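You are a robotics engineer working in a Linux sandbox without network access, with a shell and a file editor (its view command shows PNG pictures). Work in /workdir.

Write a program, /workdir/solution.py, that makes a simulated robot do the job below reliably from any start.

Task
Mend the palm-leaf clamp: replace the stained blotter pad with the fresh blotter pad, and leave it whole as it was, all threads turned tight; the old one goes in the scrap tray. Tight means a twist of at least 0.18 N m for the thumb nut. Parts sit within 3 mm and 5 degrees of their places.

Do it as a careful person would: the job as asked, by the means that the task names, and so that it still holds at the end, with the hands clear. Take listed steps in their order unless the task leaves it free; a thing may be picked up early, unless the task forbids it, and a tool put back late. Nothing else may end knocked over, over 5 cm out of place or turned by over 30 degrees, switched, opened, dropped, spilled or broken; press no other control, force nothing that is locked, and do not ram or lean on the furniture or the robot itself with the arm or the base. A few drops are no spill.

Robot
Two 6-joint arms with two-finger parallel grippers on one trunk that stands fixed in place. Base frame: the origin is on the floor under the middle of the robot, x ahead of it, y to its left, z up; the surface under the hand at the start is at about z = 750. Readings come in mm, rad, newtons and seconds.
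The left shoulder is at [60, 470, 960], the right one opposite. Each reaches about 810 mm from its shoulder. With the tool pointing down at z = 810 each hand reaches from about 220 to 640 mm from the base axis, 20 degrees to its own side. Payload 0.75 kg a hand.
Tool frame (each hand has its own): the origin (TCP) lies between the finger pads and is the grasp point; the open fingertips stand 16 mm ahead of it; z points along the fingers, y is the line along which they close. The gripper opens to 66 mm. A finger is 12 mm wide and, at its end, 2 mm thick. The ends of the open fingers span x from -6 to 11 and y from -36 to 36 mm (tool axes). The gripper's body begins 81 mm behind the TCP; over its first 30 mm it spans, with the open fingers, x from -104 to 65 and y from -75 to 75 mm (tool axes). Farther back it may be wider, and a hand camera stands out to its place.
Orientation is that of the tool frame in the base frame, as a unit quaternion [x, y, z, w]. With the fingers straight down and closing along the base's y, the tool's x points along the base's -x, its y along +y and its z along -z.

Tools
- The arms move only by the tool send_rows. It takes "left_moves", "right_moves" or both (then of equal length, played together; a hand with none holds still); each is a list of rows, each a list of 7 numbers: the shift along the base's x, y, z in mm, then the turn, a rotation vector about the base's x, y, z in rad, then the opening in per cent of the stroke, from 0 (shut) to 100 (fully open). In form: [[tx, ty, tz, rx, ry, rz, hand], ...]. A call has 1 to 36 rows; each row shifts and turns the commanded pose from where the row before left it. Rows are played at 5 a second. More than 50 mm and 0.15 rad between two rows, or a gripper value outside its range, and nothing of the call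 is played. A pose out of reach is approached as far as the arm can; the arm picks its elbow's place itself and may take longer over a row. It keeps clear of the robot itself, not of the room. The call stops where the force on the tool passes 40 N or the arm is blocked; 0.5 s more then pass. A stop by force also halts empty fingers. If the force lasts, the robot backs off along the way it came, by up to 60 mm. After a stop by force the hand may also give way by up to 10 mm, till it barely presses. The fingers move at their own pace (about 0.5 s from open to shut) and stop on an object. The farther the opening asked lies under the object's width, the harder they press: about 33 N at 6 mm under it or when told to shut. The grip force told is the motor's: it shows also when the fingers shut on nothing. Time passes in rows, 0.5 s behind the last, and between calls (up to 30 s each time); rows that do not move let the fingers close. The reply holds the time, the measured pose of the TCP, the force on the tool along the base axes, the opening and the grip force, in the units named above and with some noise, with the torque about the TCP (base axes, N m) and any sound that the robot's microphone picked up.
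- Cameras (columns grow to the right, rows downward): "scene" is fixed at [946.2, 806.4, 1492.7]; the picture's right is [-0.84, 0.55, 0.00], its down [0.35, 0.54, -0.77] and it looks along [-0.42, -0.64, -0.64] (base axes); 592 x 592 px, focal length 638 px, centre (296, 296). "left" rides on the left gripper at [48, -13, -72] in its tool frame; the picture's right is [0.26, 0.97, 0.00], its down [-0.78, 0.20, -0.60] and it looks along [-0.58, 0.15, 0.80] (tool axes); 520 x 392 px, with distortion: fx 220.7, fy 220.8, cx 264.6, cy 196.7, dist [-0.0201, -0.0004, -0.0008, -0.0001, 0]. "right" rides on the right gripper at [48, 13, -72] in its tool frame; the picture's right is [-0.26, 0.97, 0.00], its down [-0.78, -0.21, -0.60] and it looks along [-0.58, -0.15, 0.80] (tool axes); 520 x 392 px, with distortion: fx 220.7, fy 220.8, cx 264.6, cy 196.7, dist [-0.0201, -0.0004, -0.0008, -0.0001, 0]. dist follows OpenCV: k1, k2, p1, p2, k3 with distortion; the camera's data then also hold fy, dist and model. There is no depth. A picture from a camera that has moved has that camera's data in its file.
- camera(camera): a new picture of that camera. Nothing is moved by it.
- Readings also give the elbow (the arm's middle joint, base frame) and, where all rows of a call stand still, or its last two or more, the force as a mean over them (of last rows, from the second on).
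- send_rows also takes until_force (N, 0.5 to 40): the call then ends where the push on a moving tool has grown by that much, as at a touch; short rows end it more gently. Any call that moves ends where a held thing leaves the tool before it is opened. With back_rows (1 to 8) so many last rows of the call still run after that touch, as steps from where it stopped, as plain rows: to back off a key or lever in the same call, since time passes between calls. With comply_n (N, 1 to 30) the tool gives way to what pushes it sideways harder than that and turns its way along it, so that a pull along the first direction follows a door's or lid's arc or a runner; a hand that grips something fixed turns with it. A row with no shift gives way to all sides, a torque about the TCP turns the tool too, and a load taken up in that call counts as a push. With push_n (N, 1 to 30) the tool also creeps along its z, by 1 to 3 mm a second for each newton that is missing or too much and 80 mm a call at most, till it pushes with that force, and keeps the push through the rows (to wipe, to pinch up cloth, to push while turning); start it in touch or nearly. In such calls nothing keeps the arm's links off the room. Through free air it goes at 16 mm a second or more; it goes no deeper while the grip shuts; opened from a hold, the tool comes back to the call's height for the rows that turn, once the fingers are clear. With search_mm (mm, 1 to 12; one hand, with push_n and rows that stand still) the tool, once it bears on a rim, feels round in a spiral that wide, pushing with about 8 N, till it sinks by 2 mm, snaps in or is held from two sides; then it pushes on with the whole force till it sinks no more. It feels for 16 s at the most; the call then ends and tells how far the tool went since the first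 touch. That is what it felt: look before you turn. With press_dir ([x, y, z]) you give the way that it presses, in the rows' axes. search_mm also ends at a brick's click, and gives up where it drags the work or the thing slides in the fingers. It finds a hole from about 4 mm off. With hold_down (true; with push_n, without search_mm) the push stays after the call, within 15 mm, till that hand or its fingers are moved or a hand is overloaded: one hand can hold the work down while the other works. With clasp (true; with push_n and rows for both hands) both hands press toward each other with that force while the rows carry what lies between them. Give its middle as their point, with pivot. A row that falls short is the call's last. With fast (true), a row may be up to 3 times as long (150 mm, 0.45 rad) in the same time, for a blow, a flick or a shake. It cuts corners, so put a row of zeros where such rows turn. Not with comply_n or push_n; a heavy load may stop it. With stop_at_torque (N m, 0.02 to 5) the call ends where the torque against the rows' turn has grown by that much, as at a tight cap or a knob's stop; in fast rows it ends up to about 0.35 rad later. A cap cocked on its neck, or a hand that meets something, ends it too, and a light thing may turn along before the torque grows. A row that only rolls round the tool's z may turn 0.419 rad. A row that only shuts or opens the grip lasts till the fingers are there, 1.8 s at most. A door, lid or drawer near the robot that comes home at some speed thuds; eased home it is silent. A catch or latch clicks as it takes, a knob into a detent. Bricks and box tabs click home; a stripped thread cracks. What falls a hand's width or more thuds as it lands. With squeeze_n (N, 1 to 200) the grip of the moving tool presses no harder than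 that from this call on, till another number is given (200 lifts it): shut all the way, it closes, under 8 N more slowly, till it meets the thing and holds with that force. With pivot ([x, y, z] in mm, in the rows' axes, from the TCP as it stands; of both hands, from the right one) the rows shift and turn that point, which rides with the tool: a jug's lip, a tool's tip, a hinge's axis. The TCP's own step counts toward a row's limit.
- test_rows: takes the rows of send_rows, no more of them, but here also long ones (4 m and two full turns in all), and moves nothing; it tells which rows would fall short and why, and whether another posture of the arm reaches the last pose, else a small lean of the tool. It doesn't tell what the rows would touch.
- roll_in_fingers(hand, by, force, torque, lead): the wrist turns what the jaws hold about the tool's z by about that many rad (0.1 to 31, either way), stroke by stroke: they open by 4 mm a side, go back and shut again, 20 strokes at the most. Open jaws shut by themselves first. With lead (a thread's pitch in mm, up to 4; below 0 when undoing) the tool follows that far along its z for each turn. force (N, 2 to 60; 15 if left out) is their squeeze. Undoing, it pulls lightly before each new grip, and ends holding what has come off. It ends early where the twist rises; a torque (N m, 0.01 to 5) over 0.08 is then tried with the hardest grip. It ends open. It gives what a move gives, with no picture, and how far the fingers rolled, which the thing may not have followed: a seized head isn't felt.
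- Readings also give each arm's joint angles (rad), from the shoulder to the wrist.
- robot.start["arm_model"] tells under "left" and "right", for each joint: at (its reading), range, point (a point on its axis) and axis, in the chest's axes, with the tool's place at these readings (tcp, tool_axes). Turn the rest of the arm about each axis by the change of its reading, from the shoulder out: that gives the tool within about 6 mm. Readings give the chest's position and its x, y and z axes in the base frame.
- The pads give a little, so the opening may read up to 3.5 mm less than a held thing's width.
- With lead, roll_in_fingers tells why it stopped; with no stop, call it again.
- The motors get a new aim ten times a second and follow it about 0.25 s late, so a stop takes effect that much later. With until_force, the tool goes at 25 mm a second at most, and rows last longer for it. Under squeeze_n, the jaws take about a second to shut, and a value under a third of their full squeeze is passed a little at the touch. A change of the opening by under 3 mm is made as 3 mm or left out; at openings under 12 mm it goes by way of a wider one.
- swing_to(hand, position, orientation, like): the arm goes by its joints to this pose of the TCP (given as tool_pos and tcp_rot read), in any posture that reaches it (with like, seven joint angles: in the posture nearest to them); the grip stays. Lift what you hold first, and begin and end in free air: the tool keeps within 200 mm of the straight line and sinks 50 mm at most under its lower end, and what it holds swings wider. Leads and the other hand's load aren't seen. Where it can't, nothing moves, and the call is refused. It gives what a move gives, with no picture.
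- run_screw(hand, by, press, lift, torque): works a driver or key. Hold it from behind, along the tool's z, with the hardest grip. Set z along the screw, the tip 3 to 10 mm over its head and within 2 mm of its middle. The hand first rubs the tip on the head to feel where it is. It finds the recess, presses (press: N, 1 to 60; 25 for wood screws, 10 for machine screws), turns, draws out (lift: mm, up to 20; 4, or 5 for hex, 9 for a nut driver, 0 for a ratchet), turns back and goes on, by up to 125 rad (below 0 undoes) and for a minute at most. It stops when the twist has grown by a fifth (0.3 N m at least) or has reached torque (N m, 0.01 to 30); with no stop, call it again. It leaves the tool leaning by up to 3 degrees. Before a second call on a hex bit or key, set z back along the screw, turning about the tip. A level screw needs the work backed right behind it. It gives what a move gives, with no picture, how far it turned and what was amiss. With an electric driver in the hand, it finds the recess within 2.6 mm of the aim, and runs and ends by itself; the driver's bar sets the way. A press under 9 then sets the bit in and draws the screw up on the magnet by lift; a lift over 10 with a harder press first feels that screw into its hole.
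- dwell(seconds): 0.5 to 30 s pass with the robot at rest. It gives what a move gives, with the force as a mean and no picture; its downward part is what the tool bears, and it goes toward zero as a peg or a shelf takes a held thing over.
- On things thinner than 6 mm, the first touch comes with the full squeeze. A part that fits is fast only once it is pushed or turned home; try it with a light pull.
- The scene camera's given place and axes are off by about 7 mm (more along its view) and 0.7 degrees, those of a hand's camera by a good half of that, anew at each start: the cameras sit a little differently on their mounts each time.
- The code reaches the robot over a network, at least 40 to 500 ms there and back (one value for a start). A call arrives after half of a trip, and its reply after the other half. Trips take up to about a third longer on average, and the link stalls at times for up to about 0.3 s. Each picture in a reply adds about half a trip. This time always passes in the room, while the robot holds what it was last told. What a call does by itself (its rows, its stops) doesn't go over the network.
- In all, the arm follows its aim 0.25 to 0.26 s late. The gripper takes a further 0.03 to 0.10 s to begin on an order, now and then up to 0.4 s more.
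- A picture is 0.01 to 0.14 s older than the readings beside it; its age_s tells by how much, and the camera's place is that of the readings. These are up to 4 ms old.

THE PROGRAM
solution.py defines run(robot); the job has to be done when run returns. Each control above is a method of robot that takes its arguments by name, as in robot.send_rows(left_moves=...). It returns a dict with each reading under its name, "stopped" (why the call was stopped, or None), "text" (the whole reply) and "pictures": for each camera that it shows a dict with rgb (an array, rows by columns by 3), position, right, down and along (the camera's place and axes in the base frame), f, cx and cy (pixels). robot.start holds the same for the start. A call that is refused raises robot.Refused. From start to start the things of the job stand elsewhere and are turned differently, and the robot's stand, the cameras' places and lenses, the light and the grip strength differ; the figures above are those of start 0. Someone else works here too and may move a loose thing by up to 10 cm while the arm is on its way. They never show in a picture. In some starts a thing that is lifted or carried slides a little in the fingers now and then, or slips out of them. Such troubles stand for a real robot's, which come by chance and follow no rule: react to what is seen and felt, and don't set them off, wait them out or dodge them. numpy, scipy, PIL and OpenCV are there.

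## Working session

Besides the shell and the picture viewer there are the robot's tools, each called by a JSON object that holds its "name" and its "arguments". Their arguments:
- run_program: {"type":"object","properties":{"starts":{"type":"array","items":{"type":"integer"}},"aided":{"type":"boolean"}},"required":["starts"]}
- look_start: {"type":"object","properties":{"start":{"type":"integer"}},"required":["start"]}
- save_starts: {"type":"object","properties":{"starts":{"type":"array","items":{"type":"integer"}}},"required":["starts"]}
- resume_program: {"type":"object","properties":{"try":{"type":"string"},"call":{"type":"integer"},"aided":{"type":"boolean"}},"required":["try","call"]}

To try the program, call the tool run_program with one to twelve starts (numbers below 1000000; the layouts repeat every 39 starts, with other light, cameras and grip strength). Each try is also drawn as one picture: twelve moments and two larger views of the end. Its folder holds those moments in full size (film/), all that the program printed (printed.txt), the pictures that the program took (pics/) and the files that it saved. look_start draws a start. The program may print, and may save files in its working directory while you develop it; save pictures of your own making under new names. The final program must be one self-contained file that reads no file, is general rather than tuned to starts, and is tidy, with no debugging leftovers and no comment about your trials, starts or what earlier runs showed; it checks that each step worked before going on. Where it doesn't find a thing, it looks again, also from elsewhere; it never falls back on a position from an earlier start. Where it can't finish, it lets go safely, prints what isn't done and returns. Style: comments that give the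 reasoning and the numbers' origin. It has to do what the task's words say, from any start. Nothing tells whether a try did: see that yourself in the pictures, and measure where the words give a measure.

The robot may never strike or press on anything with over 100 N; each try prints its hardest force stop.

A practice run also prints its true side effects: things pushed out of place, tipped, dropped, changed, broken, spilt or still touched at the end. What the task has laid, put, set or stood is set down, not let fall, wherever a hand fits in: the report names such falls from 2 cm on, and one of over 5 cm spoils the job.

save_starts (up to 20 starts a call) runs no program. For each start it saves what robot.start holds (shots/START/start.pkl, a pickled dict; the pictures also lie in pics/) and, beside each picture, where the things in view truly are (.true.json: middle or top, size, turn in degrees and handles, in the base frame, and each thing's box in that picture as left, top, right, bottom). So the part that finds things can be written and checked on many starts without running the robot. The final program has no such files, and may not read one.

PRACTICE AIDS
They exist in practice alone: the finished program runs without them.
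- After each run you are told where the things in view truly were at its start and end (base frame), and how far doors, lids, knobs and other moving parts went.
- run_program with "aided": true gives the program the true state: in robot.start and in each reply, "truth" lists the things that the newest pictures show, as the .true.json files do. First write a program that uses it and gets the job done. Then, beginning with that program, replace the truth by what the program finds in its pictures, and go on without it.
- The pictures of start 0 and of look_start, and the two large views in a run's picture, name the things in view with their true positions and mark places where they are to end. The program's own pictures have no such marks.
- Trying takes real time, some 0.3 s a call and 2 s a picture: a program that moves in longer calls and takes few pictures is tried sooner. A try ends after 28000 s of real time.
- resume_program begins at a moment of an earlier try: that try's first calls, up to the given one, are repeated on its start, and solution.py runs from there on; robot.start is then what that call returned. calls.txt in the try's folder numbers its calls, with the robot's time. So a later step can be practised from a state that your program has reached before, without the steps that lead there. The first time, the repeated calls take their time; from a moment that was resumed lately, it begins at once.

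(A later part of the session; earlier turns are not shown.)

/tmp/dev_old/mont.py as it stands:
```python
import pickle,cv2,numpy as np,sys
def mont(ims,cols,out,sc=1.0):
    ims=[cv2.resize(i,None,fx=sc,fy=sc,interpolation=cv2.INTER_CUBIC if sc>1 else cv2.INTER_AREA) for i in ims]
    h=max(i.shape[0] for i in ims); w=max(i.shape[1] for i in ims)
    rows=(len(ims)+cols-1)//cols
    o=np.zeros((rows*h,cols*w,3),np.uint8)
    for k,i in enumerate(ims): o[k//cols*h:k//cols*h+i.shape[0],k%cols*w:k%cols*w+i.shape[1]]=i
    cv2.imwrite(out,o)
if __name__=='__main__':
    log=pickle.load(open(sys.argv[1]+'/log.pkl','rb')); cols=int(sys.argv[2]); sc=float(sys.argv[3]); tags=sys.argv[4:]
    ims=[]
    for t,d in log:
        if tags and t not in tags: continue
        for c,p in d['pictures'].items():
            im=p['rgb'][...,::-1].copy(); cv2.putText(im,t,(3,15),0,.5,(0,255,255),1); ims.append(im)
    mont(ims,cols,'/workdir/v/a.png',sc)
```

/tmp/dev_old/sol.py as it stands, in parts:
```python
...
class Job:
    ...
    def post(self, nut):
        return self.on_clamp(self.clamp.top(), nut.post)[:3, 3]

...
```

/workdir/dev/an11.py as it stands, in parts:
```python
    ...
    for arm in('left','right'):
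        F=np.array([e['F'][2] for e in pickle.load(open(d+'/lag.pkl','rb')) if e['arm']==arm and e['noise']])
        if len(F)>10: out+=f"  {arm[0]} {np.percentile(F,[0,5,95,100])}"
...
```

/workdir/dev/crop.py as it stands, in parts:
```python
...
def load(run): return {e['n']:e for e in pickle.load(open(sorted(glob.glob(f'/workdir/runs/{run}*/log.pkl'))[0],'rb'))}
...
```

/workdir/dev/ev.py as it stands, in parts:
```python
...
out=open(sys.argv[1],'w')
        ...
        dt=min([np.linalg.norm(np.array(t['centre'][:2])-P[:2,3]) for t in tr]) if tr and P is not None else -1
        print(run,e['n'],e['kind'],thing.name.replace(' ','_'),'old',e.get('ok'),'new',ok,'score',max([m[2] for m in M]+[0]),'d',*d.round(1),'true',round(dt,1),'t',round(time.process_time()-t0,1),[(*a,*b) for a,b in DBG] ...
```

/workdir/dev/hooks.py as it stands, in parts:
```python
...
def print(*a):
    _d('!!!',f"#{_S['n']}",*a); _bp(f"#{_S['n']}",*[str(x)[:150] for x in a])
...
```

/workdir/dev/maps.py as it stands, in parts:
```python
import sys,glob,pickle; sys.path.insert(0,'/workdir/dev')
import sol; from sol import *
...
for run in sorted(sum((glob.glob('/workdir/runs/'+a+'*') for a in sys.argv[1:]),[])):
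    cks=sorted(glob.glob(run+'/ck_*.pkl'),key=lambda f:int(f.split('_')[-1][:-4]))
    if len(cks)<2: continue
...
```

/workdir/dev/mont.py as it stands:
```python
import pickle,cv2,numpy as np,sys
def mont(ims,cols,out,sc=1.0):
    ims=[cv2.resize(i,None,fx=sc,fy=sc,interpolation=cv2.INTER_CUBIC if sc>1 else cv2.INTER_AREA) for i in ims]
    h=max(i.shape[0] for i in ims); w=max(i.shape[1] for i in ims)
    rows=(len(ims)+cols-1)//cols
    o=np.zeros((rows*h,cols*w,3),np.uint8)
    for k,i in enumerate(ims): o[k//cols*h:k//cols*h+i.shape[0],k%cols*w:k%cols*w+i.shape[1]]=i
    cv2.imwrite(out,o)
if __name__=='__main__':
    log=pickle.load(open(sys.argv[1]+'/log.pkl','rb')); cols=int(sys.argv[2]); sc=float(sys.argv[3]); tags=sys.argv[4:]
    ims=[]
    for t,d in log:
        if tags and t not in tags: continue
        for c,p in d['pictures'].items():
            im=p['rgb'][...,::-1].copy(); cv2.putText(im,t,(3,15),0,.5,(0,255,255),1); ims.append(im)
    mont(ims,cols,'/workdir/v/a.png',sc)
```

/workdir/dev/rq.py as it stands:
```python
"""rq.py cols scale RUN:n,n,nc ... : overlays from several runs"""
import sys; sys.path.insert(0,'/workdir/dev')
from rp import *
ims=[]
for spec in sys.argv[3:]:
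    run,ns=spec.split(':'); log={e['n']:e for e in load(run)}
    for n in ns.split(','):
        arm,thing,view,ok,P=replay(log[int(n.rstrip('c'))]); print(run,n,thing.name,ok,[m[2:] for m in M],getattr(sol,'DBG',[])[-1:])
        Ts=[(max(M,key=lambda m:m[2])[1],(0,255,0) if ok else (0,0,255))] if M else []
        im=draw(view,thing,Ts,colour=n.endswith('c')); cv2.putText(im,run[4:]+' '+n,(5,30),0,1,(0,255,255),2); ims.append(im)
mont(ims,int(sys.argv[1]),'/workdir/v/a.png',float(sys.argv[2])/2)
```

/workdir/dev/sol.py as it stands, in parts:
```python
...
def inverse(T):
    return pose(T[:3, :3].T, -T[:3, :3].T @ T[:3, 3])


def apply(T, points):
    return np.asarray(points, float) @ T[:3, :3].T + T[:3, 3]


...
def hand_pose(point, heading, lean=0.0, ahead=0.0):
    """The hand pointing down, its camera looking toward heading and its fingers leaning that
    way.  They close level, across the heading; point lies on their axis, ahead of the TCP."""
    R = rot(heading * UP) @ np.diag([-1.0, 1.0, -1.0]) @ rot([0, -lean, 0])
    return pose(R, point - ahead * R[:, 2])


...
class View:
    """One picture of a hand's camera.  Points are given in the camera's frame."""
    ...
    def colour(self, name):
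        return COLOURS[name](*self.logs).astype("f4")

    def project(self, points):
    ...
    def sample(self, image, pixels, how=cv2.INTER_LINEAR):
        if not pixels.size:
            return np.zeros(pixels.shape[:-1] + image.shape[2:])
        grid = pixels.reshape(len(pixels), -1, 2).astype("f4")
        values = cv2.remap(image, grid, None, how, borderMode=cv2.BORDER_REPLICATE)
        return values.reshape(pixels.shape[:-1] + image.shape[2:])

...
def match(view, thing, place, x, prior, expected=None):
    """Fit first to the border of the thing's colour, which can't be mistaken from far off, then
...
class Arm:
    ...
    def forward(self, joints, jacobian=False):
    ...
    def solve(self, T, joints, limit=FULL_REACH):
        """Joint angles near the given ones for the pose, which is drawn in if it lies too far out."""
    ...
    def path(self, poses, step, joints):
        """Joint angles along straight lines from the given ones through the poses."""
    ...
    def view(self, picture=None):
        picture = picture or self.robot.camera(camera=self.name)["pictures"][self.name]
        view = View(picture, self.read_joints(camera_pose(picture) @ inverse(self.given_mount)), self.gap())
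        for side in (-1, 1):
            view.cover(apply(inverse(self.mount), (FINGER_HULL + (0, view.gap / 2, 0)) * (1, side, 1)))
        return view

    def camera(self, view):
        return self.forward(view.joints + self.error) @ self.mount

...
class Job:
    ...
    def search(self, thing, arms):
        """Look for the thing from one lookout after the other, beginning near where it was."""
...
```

```bash
cd /workdir && for r in runs/029_*; do echo -n "$r "; python - <<EOF
import re,numpy as np
E={'l':[],'r':[]}
for l in open('$r/dbg.txt',errors='ignore'):
    m=re.search(r'see (\w) .*err \[(.*?)\]',l)
    if m: E[m.group(1)].append(np.array(m.group(2).split(),float))
print(*[f"{k} max {np.abs(v).max(0).round(1)} ptp {np.ptp(v[4:] or v,axis=0).round(1)}" for k,v in E.items() if v])
EOF
done
```

```text
runs/029_start39 l max [0.4 0.4 0.6 0.5 1.3 0.6] ptp [0.1 0.6 0.8 0.8 0.6 0.4] r max [1.2 0.2 0.4 1.7 0.9 2.2] ptp [0.  0.2 0.1 0.2 0.1 0. ]
runs/029_start40 l max [0.5 0.3 0.4 0.4 0.5 1. ] ptp [0.2 0.3 0.4 0.3 0.4 0.3] r max [1.  0.5 1.2 2.5 2.  1.6] ptp [0.2 0.4 0.4 0.5 0.3 0.4]
runs/029_start41 l max [1.6 0.6 0.7 1.5 0.4 0.9] ptp [0.1 0.4 0.7 0.5 0.5 0.6] r max [0.6 1.  2.  1.8 3.  0.9] ptp [0.1 1.2 1.4 0.2 0.4 0.1]
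runs/029_start43 l max [0.4 0.5 0.8 0.6 0.8 1.6] ptp [0.2 0.5 0.6 0.6 0.3 0.3] r max [1.6 1.  1.5 5.7 2.1 1.7] ptp [0.1 0.5 0.4 0.3 0.2 0.1]
runs/029_start48 l max [2.1 0.2 0.4 2.2 3.  2.8] ptp [0.1 0.1 0.3 0.3 0.3 0.8] r max [1.9 1.6 2.2 1.7 3.7 1.4] ptp [0. 0. 0. 0. 0. 0.]
runs/029_start49 l max [1.5 0.6 0.6 4.5 0.2 0.7] ptp [0.  0.1 0.2 0.2 0.3 0.6] r max [0.7 0.5 1.1 1.4 1.  3.3] ptp [0.2 0.2 0.2 0.2 0.2 0.3]
runs/029_start50 l max [ 1.1  6.5 12.5  1.7  7.3  0.8] ptp [0.7 7.3 7.9 0.3 1.7 0.5] r max [2.  0.8 1.4 1.9 1.3 2.3] ptp [0. 0. 0. 0. 0. 0.]
runs/029_start51 l max [0.8 0.5 1.1 0.7 0.6 1.8] ptp [0.1 0.3 0.5 0.5 0.4 0.1] r max [0.5 0.6 1.2 2.3 0.5 2.7] ptp [0.1 0.8 0.9 0.6 0.4 0.2]
runs/029_start53 l max [0.5 0.2 0.5 0.8 2.1 1. ] ptp [0.1 0.2 0.4 0.6 0.4 0.4] r max [0.5 0.8 0.4 0.3 2.6 2.9] ptp [0.1 0.5 0.5 0.2 0.5 0.2]
runs/029_start61 l max [1.7 1.3 0.9 1.7 3.1 2.5] ptp [0.  0.3 0.1 0.1 0.6 0. ] r max [1.6 0.4 0.4 1.1 0.6 4. ] ptp [0.5 0.5 0.6 0.4 0.8 0.3]
runs/029_start68 l max [1.  0.3 0.5 1.1 0.6 2.8] ptp [0.2 0.4 0.4 0.5 0.3 0.2] r max [1.4 0.5 1.7 0.8 1.2 3.6] ptp [0.2 0.5 0.4 0.3 0.6 0.4]
runs/029_start69 l max [0.7 0.6 1.  0.3 2.4 0.5] ptp [0.1 0.6 0.9 0.2 0.4 0.4] r max [0.8 1.7 1.9 2.4 1.5 1.4] ptp [0.6 1.3 1.6 0.3 0.4 1.3]
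```

```bash
cd /workdir && grep -a -E '^ +#(14|16|18|20) see' runs/029_start50/dbg.txt | cut -c1-220; python dev/rq.py 2 1.3 029_start50:14,16,18,20 2>&1 | tail -5 | cut -c1-200
```

```text
  #14 see l clamp   [(0.97, 7)] OK [495.7 176.  750. ] 91.5 true [510.0, 165.0, 797.0] -90.0 0 err [ 0.31 -3.55 -1.32  1.63  4.33 -0.38] 0.3s
  #16 see l clamp   [(0.81, 0)] OK [497.2 176.  750. ] 91.5 true [510.0, 165.0, 797.0] -90.0 0 err [ 0.23 -3.57 -1.42  1.69  4.69 -0.16] 1.5s
  #18 see l clamp still  [(0.58, 2), (0.6, 1)] FAIL [497.2 176.  750. ] 91.5 true [510.0, 165.0, 797.0] -90.0 0 err [ 0.23 -3.57 -1.42  1.69  4.69 -0.16] 3.5s
  #20 see l clamp still  [(0.41, 13), (0.44, 12)] FAIL [497.2 176.  750. ] 91.5 true [510.0, 165.0, 797.0] -90.0 0 err [ 0.23 -3.57 -1.42  1.69  4.69 -0.16] 1.4s
029_start50 14 clamp True [(0.97, 7)] []
029_start50 16 clamp True [(0.81, 0)] []
029_start50 18 clamp False [(0.58, 2), (0.6, 1)] []
029_start50 20 clamp False [(0.41, 13), (0.44, 12)] []
```

View /workdir/v/a.png

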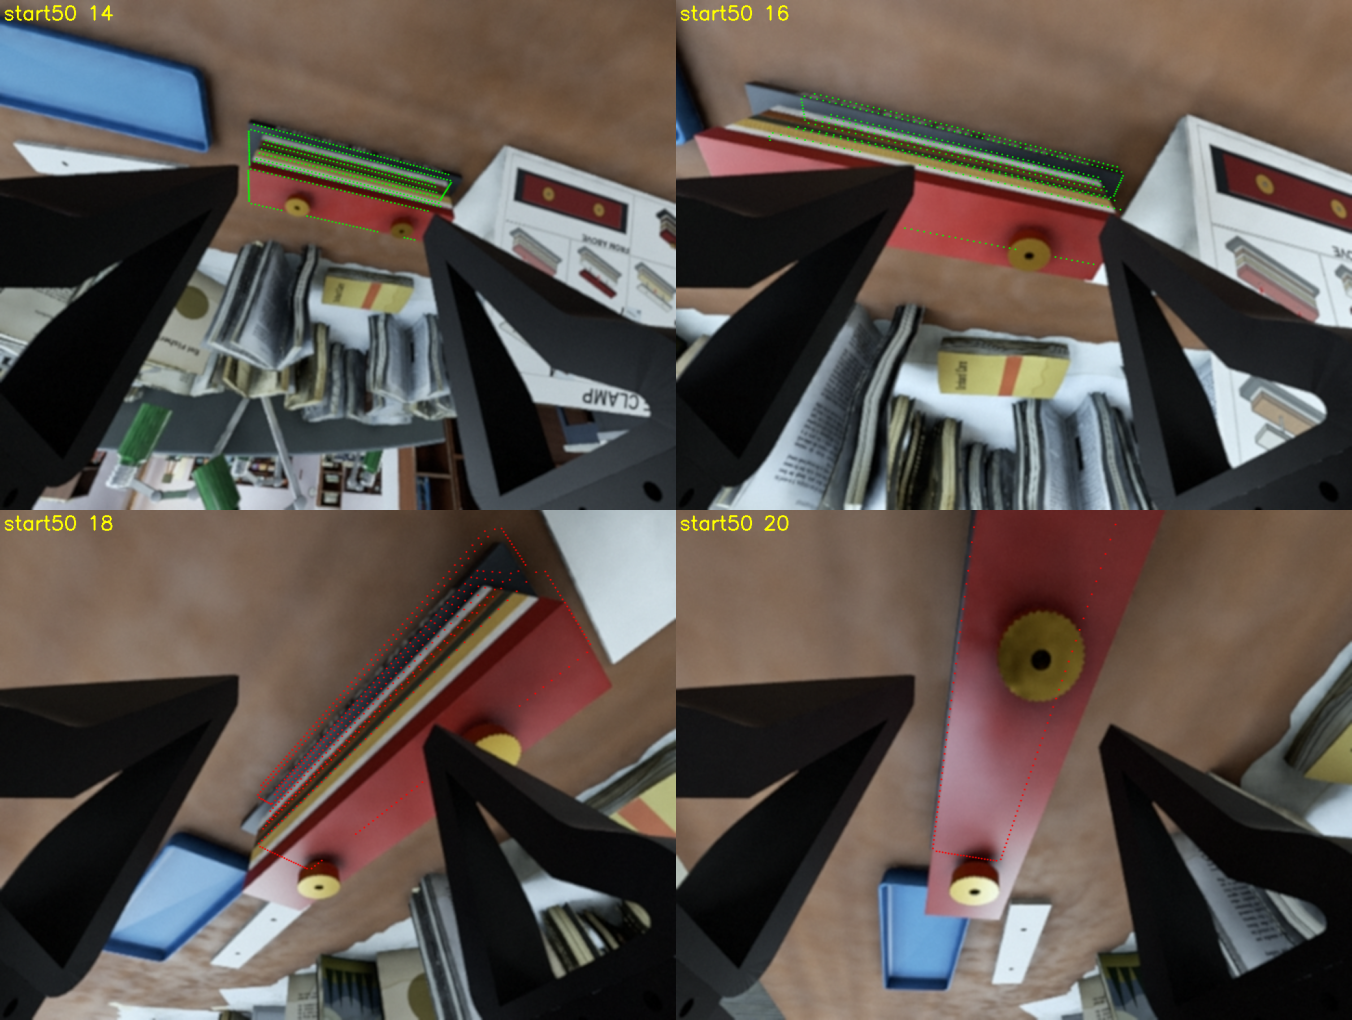

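```bash
cd /workdir && cat > dev/lg.sh <<'EOF'
#!/bin/bash
# lg.sh RUN FROM TO [width]: the log between two calls, shortened
awk -v a=$2 -v b=$3 '{ if (match($0,/#[0-9]+/)) n=substr($0,RSTART+1,RLENGTH-1)+0; if (n>=a && n<=b) print }' /workdir/runs/$1/dbg.txt | sed -E 's/\[(\([^]]{0,24}\))[^]]{20,}\]/[\1..]/; s/ err \[.*//; s/  +/ /g; s/\[ /[/g; s/TRUTH.*/TRUTH/' | grep -av -E ' (recover|empty_hands|look_round) \[\]' | cut -c1-${4:-150}
EOF
chmod +x dev/lg.sh; dev/lg.sh 029_start48 268 291; echo; dev/lg.sh 029_start49 268 290; echo; dev/lg.sh 029_start69 312 330
```

```text
 #268 move* l [488. 42. 875.] miss [-0.3 -1.2 1.1] [-0. 0.2 0.2] F [2.5, -2.6, -2.9] r 581
 pull True [-0.3 -1.2 10.1] grip 29.3
 #269 move* l [488. 41. 891.] miss [0.5 -0.6 0.2] [-0.3 -0.1 0.2] F [-2.7, 2.0, -4.1] r 586
 #270 hold right nut [(1.0, 0)] OK gap 25.2 moved [0.1 -1.1 -0.3] [0.2 0.2 -0. ] at [490.1 40.3 875. ] tilt [0.3 0.4] true [510.0, 48.0, 875.0] -110.0
#270 t=430.6 set_down ['left']
 #271 move l [270. 177. 801.] miss [0.9 -0.8 -0.6] [-0.1 -0.3 0.1] F [0.1, 0.3, 2.3] r 323
 #272 hold right nut [(1.0, 0)] OK gap 25.2 moved [-0. 0.6 0.5] [-0.1 -0. 0. ] at [271. 174.8 784.8] tilt [-0.3 0.1] true [290.0, 176.0, 785.0] 160.0 
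 #273 down l [270. 176. 786.] miss [1.4 -0.4 0.3] [-0.3 -0.2 0.1] F [-0.7, 0.8, -0.6] r 323
 #274 down* l [270. 176. 772.] miss [-0.2 -0.5 1.2] [0. -0.1 -0.2] F [1.3, -0.3, 3.3] r 322
 #277 move l [270. 175. 819.] miss [1.2 -0.7 2. ] [0.3 -0.4 0.1] F [-0.3, -0.8, -5.7] r 327
 #279 see l right nut [(0.59, 0)] FAIL [269.8 174.5 750. ] -2.5 true [289.0, 176.0, 758.0] 160.0 0
 #280 see l right nut [(0.68, 15), (0.68, 0)..] FAIL [269.8 174.5 750. ] -2.5 true [289.0, 176.0, 758.0] 160.0 0
!!! #280 Trying again: the right nut isn't where it was.
 #283 move l [272. 173. 882.] miss [0.6 0.1 2.3] [-0. -0.7 0.3] F [1.6, -0.3, -4.7] r 344
#283 t=450.6 find_again ['right nut']
 #284 see l right nut askew [(0.46, 4), (0.83, 9)..] OK [373.9 189.3 850.3] -16.2 true [289.0, 176.0, 758.0] 160.0 0
 TRUTH
#284 t=450.6 stand_up ['right nut']
#284 t=450.6 take_nut ['left', 'right nut']
 #285 move l [382. 189. 922.] miss [0.1 -0.5 -0.6] [0.1 0.1 -0.2] F [-6.5, 4.7, -1.0] r 479
 #286 see l right nut askew [(0.25, 0)] FAIL [373.9 189.3 850.3] -16.2 true [289.0, 176.0, 758.0] 160.0 0
 #287 see l right nut askew [(0.24, 0), (0.0, 7)..] OK [494.6 227.3 744. ] -46.8 true [383.0, 302.0, 758.0] 159.0 0
 STOP 288 stopped in row 12 (left hand): the force on the tool passed its limit at 40 N (the readings are from after the stop); the commanded pose is 
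 #288 move l [505. 227. 813.] miss [-4.2 -1.5 41.9] [0.5 0.3 0.3] F [1.7, -1.0, -2.6] r 537
!!! #288 Trying again: the left arm was stopped (stopped in row 12 (left hand): the force on the tool passed its limit at 40 N (the readings are from 
 #291 move l [501. 225. 915.] miss [4. -2.5 13.6] [-0.9 -1.4 -0. ] F [0.9, -1.3, -4.6] r 555
#291 t=468.6 stand_up ['right nut']
#291 t=468.6 take_nut ['left', 'right nut']
!!! #291 Trying again: the hand can't get at the right nut.

 #268 down* l [240. -25. 769.] miss [0.7 -0.5 2.6] [-0.4 -0.2 -0.3] F [-2.2, 5.5, 3.0] r 527
 #271 move l [241. -26. 817.] miss [0.2 0.7 -2.6] [0.1 0.2 -0.2] F [0.3, -0.9, -6.3] r 529
 #272 see l stained pad [(1.0, 0)] OK [240.9 -44.6 750. ] 89.6 true [242.0, -41.0, 755.0] -91.0 0
#272 t=426.7 take_plate ['right', 'stained pad']
 #273 move l [230. 330. 990.] miss [-0.5 -0.7 2.8] [-0.4 -0.5 -0.3] F [4.4, -5.5, 1.2] r 318
 #274 move r [241. -65. 826.] miss [-0.6 1. -0.4] [-0. -0.1 0. ] F [0.9, 1.4, 3.0] r 448
 #275 see r stained pad [(1.0, 0)] OK [243.6 -40.1 750. ] 89.8 true [242.0, -41.0, 755.0] -91.0 0
 #276 down r [244. -60. 781.] miss [0.6 -0.4 -1.4] [-0. -0.2 -0.5] F [0.9, -0.3, 0.0] r 449
 #277 see r stained pad [(1.0, 1)] OK [213.9 -41.7 750. ] 90.7 true [212.0, -44.0, 755.0] -90.0 0
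!!! #277 Trying again: the right hand can't get round the stained pad.
 #280 move r [245. -60. 840.] miss [-0.5 0. -0.6] [0. -0. 0.] F [0.3, 1.0, -5.9] r 456
#280 t=443.9 take_plate ['right', 'stained pad']
#280 t=443.9 pull_clear ['right', 'stained pad']
 #281 move r [210. -42. 829.] miss [-0.1 -0. 0.1] [-0.1 0.2 0.3] F [0.3, 0.3, 3.5] r 443
 #282 see r stained pad [(0.22, 0)] FAIL [213.9 -41.7 750. ] 90.7 true [212.0, -44.0, 755.0] -90.0 0
 #283 see r stained pad [(0.23, 0)] FAIL [213.9 -41.7 750. ] 90.7 true [212.0, -44.0, 755.0] -90.0 0
!!! #283 Trying again: the stained pad isn't where it was.
 #286 move r [209. -42. 888.] miss [-1.2 -0.4 0.1] [-0.4 0.3 0.1] F [-0.1, -0.2, -4.7] r 455
#286 t=453.8 find_again ['stained pad']
 #287 see r stained pad askew [(0.36, 7), (0.28, 27)..] OK [227. 47.2 758.7] 91.7 true [212.0, -44.0, 755.0] -90.0 0
 #288 see r left nut [(1.0, 0)] OK [251.5 118.2 749.9] 1.0 true [251.0, 116.0, 758.0] 157.0 0
 #289 see r right nut [(1.0, 0), (0.0, 0)] FAIL [240.2 230.1 750.5] 0.7 true [242.0, 233.0, 758.0] 158.0 0
 #290 see r pale bundle [(0.0, 0)] FAIL [306.8 169. 776. ] 90.6 true [308.0, 172.0, 782.0] -90.0 0

 #312 see r fresh pad [(0.82, 2)] OK [237.7 -43.3 750. ] 90.6 true [238.0, -43.0, 755.0] -89.0 0
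#312 t=552.3 sight_posts ['left']
 #313 move r [230. -330. 990.] miss [1. -1.4 3.1] [0.1 -0.8 -0.4] F [5.0, 4.1, 0.7] r 318
 #314 move l [400. 183. 899.] miss [1.3 1.6 1.2] [-0.2 0.1 0.2] F [0.8, -0.5, 3.6] r 465
 #315 see l clamp [(0.91, 0)] OK [401.6 162.1 750. ] 89.4 true [410.0, 166.0, 797.0] -90.0 0
 posts [0.6 1.1 0.09] [400.5 162.7] 89.46
 #316 move l [401. 183. 869.] miss [0.8 1. -0.3] [0. -0.1 0.1] F [0.5, -0.7, 3.3] r 458
 #317 see l clamp [(0.9, 0)] OK [401.3 162. 750. ] 89.4 true [410.0, 166.0, 797.0] -90.0 0
 posts [0.3 1.15 0.04] [400.1 162.3] 89.47
#317 t=565.2 take_plate ['left', 'fresh pad']
 #318 move l [238. -23. 826.] miss [-1.1 -0.5 -0.3] [0.2 -0. -0.2] F [0.2, -0.9, 3.0] r 528
 #319 see l fresh pad [(0.88, 0)] OK [225.1 -44.5 750. ] 90.3 true [238.0, -43.0, 755.0] -89.0 0
!!! #319 Trying again: the left hand can't get round the fresh pad.
 #322 move l [236. -24. 884.] miss [-0.7 0.5 -5.3] [0.7 0.2 0. ] F [1.8, -2.1, -4.7] r 539
#322 t=575.4 take_plate ['right', 'fresh pad']
#322 t=575.4 pull_clear ['right', 'fresh pad']
 #323 move l [230. 330. 990.] miss [-0.6 -0.6 1.9] [-0.5 -0.6 -0.1] F [4.7, -4.5, 1.3] r 318
 #324 move r [221. -45. 829.] miss [-0.5 0.6 3.1] [0.4 -0.3 -0.2] F [0.5, 1.2, 2.7] r 443
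 #325 see r fresh pad [(0.38, 3), (0.38, 3)] FAIL [225.1 -44.5 750. ] 90.3 true [238.0, -43.0, 755.0] -89.0 0
 #326 see r fresh pad [(0.39, 2), (0.96, 22)] OK [238. -42.4 750. ] 90.8 true [238.0, -43.0, 755.0] -89.0 0
 #327 down r [234. -42. 784.] miss [-0.3 0.7 0.5] [0.3 -0.3 -0. ] F [0.4, 5.2, 0.5] r 445
 #328 see r fresh pad [(0.13, 0)] FAIL [238. -42.4 750. ] 90.8 true [238.0, -43.0, 755.0] -89.0 0
 #329 see r fresh pad [(0.16, 0)] FAIL [238. -42.4 750. ] 90.8 true [238.0, -43.0, 755.0] -89.0 0
!!! #329 Trying again: the fresh pad isn't where it was.
```

```bash
cd /workdir && dev/lg.sh 029_start41 256 262; python dev/rq.py 3 0.95 029_start48:279,284,287 029_start49:282,287 029_start69:328 2>&1 | tail -6 | cut -c1-100
```

```text
 #257 see l right nut [(0.67, 0)] FAIL [271.3 223. 750.1] -2.0 true [276.0, 225.0, 758.0] 159.0 0
 #258 see l right nut [(1.0, 0), (0.61, 0)] FAIL [271.3 223. 750.1] -2.0 true [276.0, 225.0, 758.0] 159.0 0
!!! #258 Trying again: the right nut isn't where it was.
 #261 move l [275. 221. 885.] miss [0.1 -0.3 2.8] [-0.4 -0.5 -0.2] F [0.1, -0.7, -6.0] r 304
#261 t=477.5 find_again ['right nut']
 #262 see l right nut askew [(0.33, 13), (0.0, 29)..] OK [275.8 208.8 785.7] 36.2 true [276.0, 225.0, 758.0] 159.0 0
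029_start48 279 right nut False [(0.59, 0)] []
029_start48 284 right nut True [(0.46, 4), (0.83, 9), (0.44, 15), (0.69, 12), (0.8, 12), (0.78, 4), 
029_start48 287 right nut True [(0.24, 0), (0.0, 7), (0.0, 7), (0.0, 7), (0.0, 7), (0.0, 8), (0.0, 9
029_start49 282 stained pad False [(0.22, 0)] []
029_start49 287 stained pad True [(0.36, 7), (0.28, 27), (0.38, 0), (0.55, 13), (0.32, 53), (0.34, 1
029_start69 328 fresh pad False [(0.13, 0)] []
```

View /workdir/v/a.png

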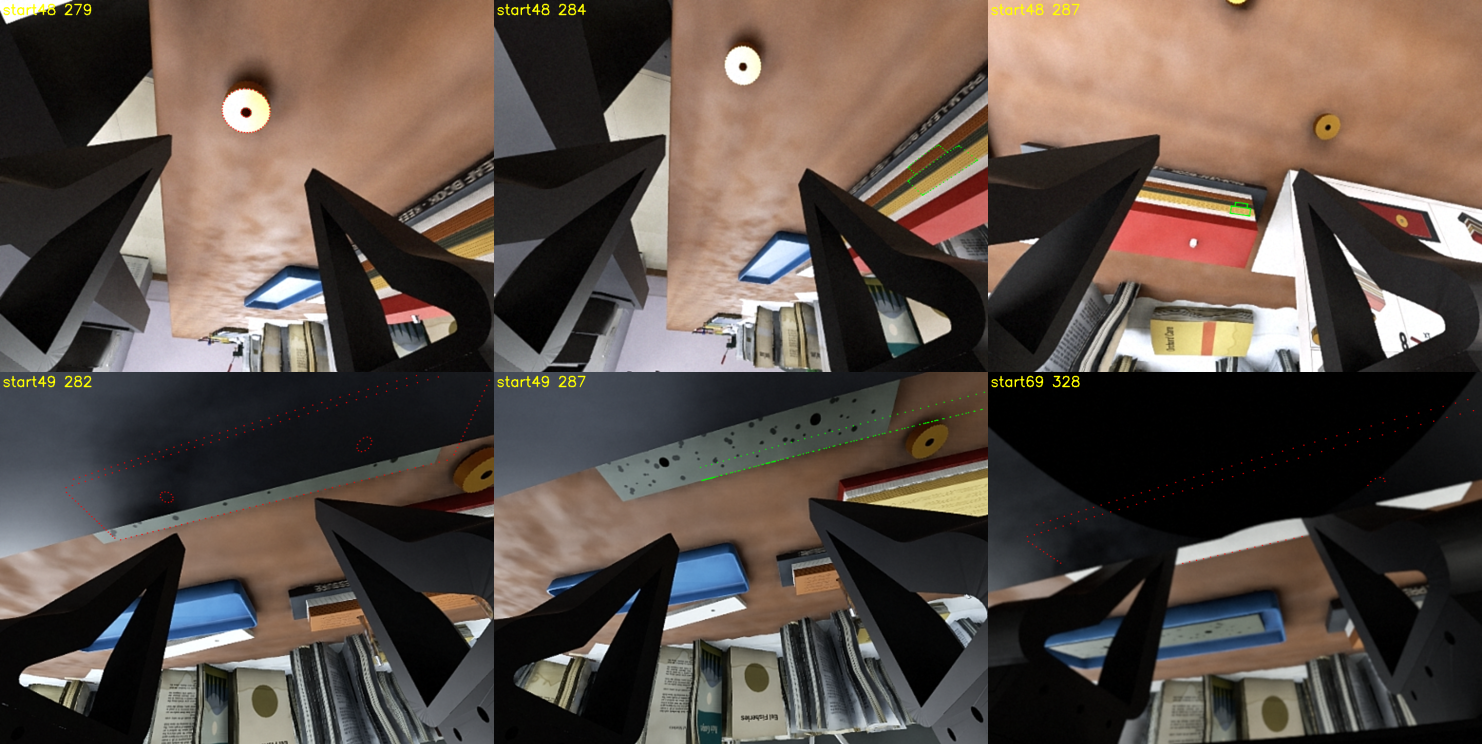

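```bash
cd /workdir && dev/lg.sh 029_start39 598 610 135; echo; dev/lg.sh 029_start40 536 552 135; echo; dev/lg.sh 029_start41 579 587 135
```

```text
 #598 move l [294. 52. 824.] miss [-0.3 -1.1 2. ] [-0.2 0. 0.1] F [0.7, -0.6, 2.8] r 466
 #599 see l right nut [(1.0, 0)] OK [294. 48.1 751.8] 9.4 true [300.0, 49.0, 758.0] -157.0 0
 #600 down l [294. 49. 780.] miss [0.6 0.2 1. ] [-0.1 -0.2 -0. ] F [-0.5, 0.8, 1.6] r 465
 #601 see l right nut [(1.0, 0)] OK [294.5 47.1 751.3] 9.4 true [300.0, 49.0, 758.0] -157.0 0
 #602 down l [295. 48. 774.] miss [-0.2 0.1 -0.2] [0. 0.1 -0. ] F [-1.4, 1.0, 0.4] r 465
 #603 see l right nut [(1.0, 0)] OK [294.5 47.1 751.2] 9.4 true [300.0, 49.0, 758.0] -157.0 0
 #604 grip right nut gap 25.1 force 28.9 moved [-0. 0. -0.]
 #605 move* l [294. 48. 846.] miss [-0.5 1. -2.3] [0.4 0.2 -0.1] F [0.6, -0.8, -6.5] r 473
 #606 hold right nut [(1.0, 0)] OK gap 25.1 moved [0. 0.4 -0.1] [0.1 0. -0. ] at [293.6 48.5 829.6] tilt [0.3 -0.5] true [300.0, 49.0, 
 #607 move l [403. -2. 886.] miss [1. 1.5 -0.8] [0.1 0. -0.1] F [0.6, -1.7, 2.8] r 583
 #608 hold right nut [(1.0, 0)] OK gap 25.1 moved [0.1 -0.3 -0.7] [0.2 0.1 -0. ] at [404.8 -0.6 869.6] tilt [0.2 0. ] true [411.0, 0.0,
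 STOP 609 stopped in row 10 (left hand): the force on the tool passed its limit at 40 N (the readings are from after the stop); the com
 #609 down l [402. -2. 871.] miss [-0.9 1.6 -4.2] [0.4 0.3 -0.1] F [-0.4, -1.3, -1.6] r 580
!!! #609 Trying again: the left arm was stopped (stopped in row 10 (left hand): the force on the tool passed its limit at 40 N (the rea

 #536 see l left nut [(1.0, 0)] OK [340.8 148.3 750. ] -0.2 true [343.0, 152.0, 758.0] 157.0 0
 #537 grip left nut gap 25.1 force 28.1 moved [0. 0. 0.]
 STOP 538 stopped in row 6 (left hand): the held thing left the tool; the commanded pose is now the measured one
 #538 move* l [340. 148. 803.] miss [-0.1 -1.2 -7.1] [-0.2 -0. 0. ] F [-2.8, 2.2, -0.8] r 428
!!! #538 Trying again: the left arm was stopped (stopped in row 6 (left hand): the held thing left the tool; the commanded pose is now 
 #541 move l [340. 147. 856.] miss [2.8 -3.2 7.5] [-0.8 -0.8 0. ] F [1.2, -1.1, -5.4] r 437
#541 t=880.6 find_again ['left nut']
 #542 see l left nut askew [(1.0, 0), (0.54, 1)..] OK [339.7 143.4 748. ] 3.9 true [343.0, 152.0, 758.0] 158.0 0
 #543 see l right nut [(1.0, 0), (0.99, 0)] OK [343.2 104.7 752. ] 1.6 true [346.0, 106.0, 758.0] 174.0 0
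 TRUTH
#543 t=880.6 stand_up ['left nut']
#543 t=880.6 take_nut ['left', 'left nut']
 #544 move l [343. 144. 873.] miss [3. -3.5 7.6] [-0.6 -0.5 0. ] F [-0.5, -0.9, -5.0] r 442
 #546 move l [340. 147. 820.] miss [-0.1 -0.4 0.6] [-0.1 0. 0.2] F [0.9, -0.6, 3.2] r 431
 #547 see l left nut askew [(0.33, 0), (0.97, 0)..] OK [355.6 163.9 749.3] 3.9 true [374.0, 184.0, 758.0] 155.0 0
 #548 move l [356. 164. 822.] miss [-0.1 0.4 -0. ] [0. -0.3 -0.1] F [0.2, -0.3, 3.5] r 429
 #549 see l left nut askew [(0.02, 0), (0.0, 4)..] FAIL [355.6 163.9 749.3] 3.9 true [396.0, 205.0, 758.0] 153.0 0
 #550 see l left nut askew [(0.03, 0), (0.95, 1)..] OK [393.4 201.3 749.8] 4.4 true [396.0, 205.0, 758.0] 153.0 0
 STOP 551 stopped in row 8 (left hand): the force on the tool passed its limit at 44 N (the readings are from after the stop); the comm
 #551 move l [393. 201. 823.] miss [0.4 -2.6 19.5] [-0.6 -0.4 1.6] F [-3.6, 1.4, 4.8] r 432
!!! #551 Trying again: the left arm was stopped (stopped in row 8 (left hand): the force on the tool passed its limit at 44 N (the read

 #579 grip left nut gap 25.2 force 27.1 moved [0. 0.1 -0.1]
 #580 move* l [272. 220. 803.] miss [0.2 -1.5 0.7] [-0.1 -0.1 0.1] F [0.1, 0.2, -6.9] r 329
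 #581 hold left nut [(1.0, 0)] OK gap 25.2 moved [-0.1 0.5 -0.6] [0.1 -0. -0. ] at [271.8 219.9 789.1] tilt [-0.1 -0. ] true [275.0, 22
 #582 move l [506. 171. 885.] miss [2.4 0.2 10.1] [-0.3 -0.8 0.1] F [-8.9, 5.4, -2.4] r 551
 #583 hold left nut [(1.0, 0)] OK gap 25.2 moved [0.3 -0.1 -0.3] [0.1 0.1 -0. ] at [507.2 170.9 880.2] tilt [-0.4 0.4] true [511.0, 179
 #584 down l [507. 170. 871.] miss [-0.8 -0.1 -1.7] [0. 0.1 -0.4] F [6.3, -3.8, 1.3] r 548
 #585 down l [507. 170. 871.] miss [-0.3 0. -0.5] [0. 0.1 0.2] F [4.5, -2.5, 0.3] r 548
 STOP 586 stopped in row 12 (left hand): the force on the tool passed its limit at 40 N (the readings are from after the stop); the com
 #586 down* l [507. 170. 862.] miss [0.7 0.4 3.2] [0.4 -0.1 -0.2] F [1.2, -0.9, 1.2] r 547
!!! #586 Trying again: the left arm was stopped (stopped in row 12 (left hand): the force on the tool passed its limit at 40 N (the rea
```

```bash
cd /workdir && dev/lg.sh 029_start51 300 310 120 | tail -9; echo; dev/lg.sh 029_start51 365 368 120; echo; dev/lg.sh 029_start51 543 546 140; python - <<'EOF'
import cv2,glob
f=sorted(glob.glob('/workdir/runs/029_start49/film/*'))
print(len(f),f[-1])
im=cv2.imread(f[-1]); print(im.shape); cv2.imwrite('/workdir/v/a.png',im)
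EOF
```

```text
 #303 down l [235. -36. 781.] miss [1.4 1. -1. ] [0.1 0.1 0. ] F [-0.6, 4.3, 0.1] r 535
 #304 down l [235. -36. 781.] miss [-0.4 0.6 0.9] [0.3 -0.3 -0.3] F [-0.9, 3.1, 2.3] r 535
 #305 see l fresh pad [(1.0, 0)] OK [234.7 -56.3 750. ] 89.7 true [236.0, -54.0, 755.0] -89.0 0
 #306 down l [235. -36. 771.] miss [0.1 0.3 6.2] [-0.2 0. 0. ] F [-2.7, 6.4, 0.3] r 535
 #307 down l [235. -36. 771.] miss [-0.3 -0.4 4.3] [0. -0.1 0.2] F [-0.3, 1.7, 2.1] r 535
 #308 down l [235. -36. 771.] miss [-1. -1.1 8. ] [-0.2 0. 0. ] F [1.5, -7.3, -0.4] r 535
 #309 down l [235. -36. 771.] miss [0.8 0. 5. ] [0.2 -0.1 -0.1] F [-2.4, 1.9, 0.6] r 535
 #310 down l [235. -36. 771.] miss [0.2 0. 5.4] [-0.1 0. -0.1] F [-1.0, 2.3, -0.3] r 535
!!! #310 Trying again: the fingers don't come to rest beside the fresh pad.

 #365 grip pale bundle gap 49.1 force 33.1 moved [-0.3 0.5 -0. ]
 #366 move* l [238. 237. 814.] miss [0.5 -0.6 1.1] [0. -0.2 -0.1] F [-0.1, 1.0, -6.1] r 297
 #367 hold pale bundle [(1.0, 0)] OK gap 49.1 moved [1. 0. 0.3] [0.2 0.2 0.2] at [238.6 217.4 799. ] tilt [0.1 0.2] true
#367 t=645.1 put_on_posts ['left', 'pale bundle']
 #368 move l [408. 30. 881.] miss [3.6 -0.8 -12.9] [0.5 -0. 0.2] F [-10.4, 12.8, -2.5] r 573
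!!! #368 Trying again: the left hand doesn't get where it is sent.

 #543 move* l [288. 60. 802.] miss [0.4 -0.1 1.4] [0.1 0.1 0.2] F [1.0, -0.3, -5.9] r 470
 #544 hold left nut [(1.0, 0)] OK gap 25.1 moved [0.1 0.3 -0.5] [0.1 -0. -0. ] at [288.9 60.8 789.9] tilt [0. -0.2] true [289.0, 64.0, 791.0
 #545 move l [409. 75. 885.] miss [-1.2 -0. 2.5] [0.1 0.2 -0.1] F [-2.0, 1.1, -4.6] r 541
 #546 hold left nut [(0.58, 0), (0.5, 0)..] FAIL gap 25.1 moved [0. 0. 0.] [0. 0. 0.] at [407.2 75.1 874.1] tilt [0.4 -0. ] true [407.0, 79.
!!! #546 Trying again: the left nut isn't made out in the fingers.
12 /workdir/runs/029_start49/film/11_559s.png
(400, 640, 3)
```

View /workdir/v/a.png

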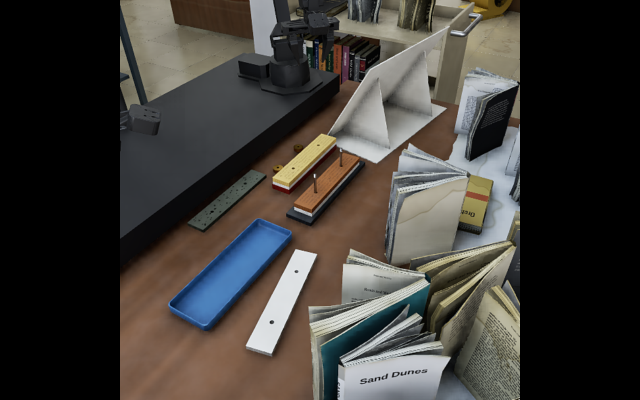

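```bash
cd /workdir
cat > dev/t4.py <<'EOF'
import sys,glob,pickle; sys.path.insert(0,'/workdir/dev')
import sol; from sol import *
np.set_printoptions(precision=1,suppress=True,linewidth=200)
Job.look_over=Job.finish
rows=[];S=[]
for run in sorted(glob.glob('/workdir/runs/02[79]_*')):
    cks=sorted(glob.glob(run+'/ck_*.pkl'),key=lambda f:int(f.split('_')[-1][:-4]))
    job=pickle.load(open(cks[-1],'rb'))[0]; A={a.name:a for a in job.arms}
    for e in pickle.load(open(run+'/lag.pkl','rb')):
        a=A[e['arm']]; T=a.forward(e['path'][-1]); R=a.forward(e['end'])
        if e['settle'] and e['noise'] and T[0,3]<262 and T[2,3]<795 and T[2,2]<-.995: rows.append((T[0,3],T[2,3],R[2,3]-T[2,3],e['held'] is not None))
    if '50' not in run[-2:]:
        for a in job.arms:
            q=a.solve(hand_pose((400,100*a.side,850),a.heading),a.zero); S.append((a.forward(q+a.error)-a.forward(q))[:3,3])
r=np.array(rows)
for lo in range(220,262,6):
    print(lo,[ (z0,len(s),s[:,2].mean().round(1),s[:,2].max().round(1)) for z0 in (760,768,776,784) for s in [r[(r[:,0]>=lo)&(r[:,0]<lo+6)&(r[:,1]>=z0)&(r[:,1]<z0+8)]] if len(s)].__repr__().replace('np.float64',''))
S=np.array(S); print('shift mean',S.mean(0),'std',S.std(0),'max',np.abs(S).max(0))
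EOF
python dev/t4.py
```

```text
220 [(784, 2, (0.7), (1.2))]
226 []
232 [(768, 8, (4.0), (7.9)), (776, 5, (0.7), (3.4)), (784, 2, (0.1), (0.3))]
238 [(760, 1, (-0.5), (-0.5)), (768, 8, (-0.4), (0.8)), (776, 15, (-0.3), (0.8)), (784, 16, (0.1), (1.5))]
244 [(768, 10, (-0.1), (0.5)), (776, 27, (-0.2), (1.5)), (784, 18, (-0.2), (1.0))]
250 [(768, 1, (-0.3), (-0.3)), (776, 4, (-0.5), (0.9)), (784, 8, (-0.0), (0.9))]
256 [(768, 3, (-0.4), (0.6)), (776, 8, (-0.4), (0.7)), (784, 1, (-0.1), (-0.1))]
shift mean [-3.1 -1.6  1.3] std [4.6 5.7 1.2] max [17.1 18.6  4.7]
```

```bash
cd /workdir && cat dev/ev.py | head -40; cat dev/rq.py
```

```text
"""ev.py OUT RUN... : replay all sightings, compare with logged result and truth"""
import sys; sys.path.insert(0,'/workdir/dev')
from rp import *
import time
NAMES={'clamp':'clamp bed','stained pad':'stained blotter pad','fresh pad':'fresh blotter pad','top pad':'blotter pad','pale bundle':'pale leaf bundle','board':'clamp board','scrap tray':'scrap tray','left nut':'thumb nut','right nut':'thumb nut'}
out=open(sys.argv[1],'w')
for run in sys.argv[2:]:
    last=None
    for e in load(run):
        arm0,thing0=pickle.loads(e['state'])
        if isinstance(thing0,Nut):
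            last=(last or 0)+1
            if last%4: continue
        DBG=getattr(sol,'DBG',[]); DBG.clear(); t0=time.process_time()
        arm,thing,view,ok,P=replay(e)
        old=e['pose'] if e['kind']=='locate' else arm.tool()@e['hold']
        d=np.zeros(3) if P is None or old is None else (inverse(old)@P)[:3,3]
        tr=[t for t in e['truth'] or [] if t['name']==NAMES.get(thing.name) and 'centre' in t]
        dt=min([np.linalg.norm(np.array(t['centre'][:2])-P[:2,3]) for t in tr]) if tr and P is not None else -1
        print(run,e['n'],e['kind'],thing.name.replace(' ','_'),'old',e.get('ok'),'new',ok,'score',max([m[2] for m in M]+[0]),'d',*d.round(1),'true',round(dt,1),'t',round(time.process_time()-t0,1),[(*a,*b) for a,b in DBG][:3].__repr__().replace('np.float64',''),file=out,flush=True)
"""rq.py cols scale RUN:n,n,nc ... : overlays from several runs"""
import sys; sys.path.insert(0,'/workdir/dev')
from rp import *
ims=[]
for spec in sys.argv[3:]:
    run,ns=spec.split(':'); log={e['n']:e for e in load(run)}
    for n in ns.split(','):
        arm,thing,view,ok,P=replay(log[int(n.rstrip('c'))]); print(run,n,thing.name,ok,[m[2:] for m in M],getattr(sol,'DBG',[])[-1:])
        Ts=[(max(M,key=lambda m:m[2])[1],(0,255,0) if ok else (0,0,255))] if M else []
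        im=draw(view,thing,Ts,colour=n.endswith('c')); cv2.putText(im,run[4:]+' '+n,(5,30),0,1,(0,255,255),2); ims.append(im)
mont(ims,int(sys.argv[1]),'/workdir/v/a.png',float(sys.argv[2])/2)
```

```bash
cd /workdir && cat > dev/t5.py <<'EOF'
import sys; sys.path.insert(0,'/workdir/dev')
from rp import *
import glob
# pixel values on nut tops whose colour test is poor
for run in sorted(glob.glob('/workdir/runs/029_*')):
    run=run.split('/')[-1]; out=[]
    for e in load(run):
        arm,thing=pickle.loads(e['state'])
        if not isinstance(thing,Nut) or thing.askew: continue
        p=dict(e['pic']); p['rgb']=cv2.imdecode(p['rgb'],1); view=View(p,e['joints'],e['gap'])
        T=inverse(arm.mount)@e['hold'] if e['kind']=='hold' else inverse(arm.camera(view))@e['pose']
        a=np.arange(12)*np.pi/6; px=view.project(apply(T,np.c_[8*np.cos(a),8*np.sin(a),np.full(12,16)]))
        h=view.sample(view.colour('yellow'),px).mean()
        if h<.55 and (e.get('ok',True) or run[-2:] in('48','41')): out.append((e['n'],round(float(h),2),np.median(view.sample(view.rgb,px),0).astype(int).tolist()))
    print(run,len(out),out[:4])
EOF
python dev/t5.py | cut -c1-200; grep -a -c 'clamp still.*FAIL' runs/02[79]_*/dbg.txt | grep -v ':0'; grep -a 'clamp still.*FAIL' runs/02[79]_*/dbg.txt | cut -c1-90
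```

```text
029_start39 0 []
029_start40 0 []
029_start41 6 [(121, 0.52, [254, 254, 203]), (257, 0.28, [254, 254, 221]), (258, 0.2, [254, 254, 229]), (263, 0.03, [254, 254, 227])]
029_start43 0 []
029_start48 3 [(125, 0.43, [254, 254, 213]), (279, 0.09, [254, 255, 250]), (280, 0.28, [254, 254, 239])]
029_start49 0 []
029_start50 0 []
029_start51 0 []
029_start53 0 []
029_start61 0 []
029_start68 0 []
029_start69 0 []
runs/027_start11/dbg.txt:1
runs/027_start30/dbg.txt:1
runs/029_start41/dbg.txt:1
runs/029_start48/dbg.txt:1
runs/029_start50/dbg.txt:2
runs/029_start69/dbg.txt:1
runs/027_start11/dbg.txt:  #31 see r clamp still  [(0.0, 0)] FAIL [510.7 161.4 750. ] 89.2
runs/027_start30/dbg.txt:  #29 see r clamp still  [(0.0, 0)] FAIL [401.4 160.8 750. ] 89.9
runs/029_start41/dbg.txt:  #33 see r clamp still  [(0.57, 0), (0.57, 0), (0.57, 0)] FAIL [
runs/029_start48/dbg.txt:  #31 see r clamp still  [(0.55, 4), (0.55, 4)] FAIL [491.7 104.2
runs/029_start50/dbg.txt:  #18 see l clamp still  [(0.58, 2), (0.6, 1)] FAIL [497.2 176.  
runs/029_start50/dbg.txt:  #20 see l clamp still  [(0.41, 13), (0.44, 12)] FAIL [497.2 176
runs/029_start69/dbg.txt:  #31 see r clamp still  [(0.0, 0)] FAIL [402.8 160.1 750. ] 90.1
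```

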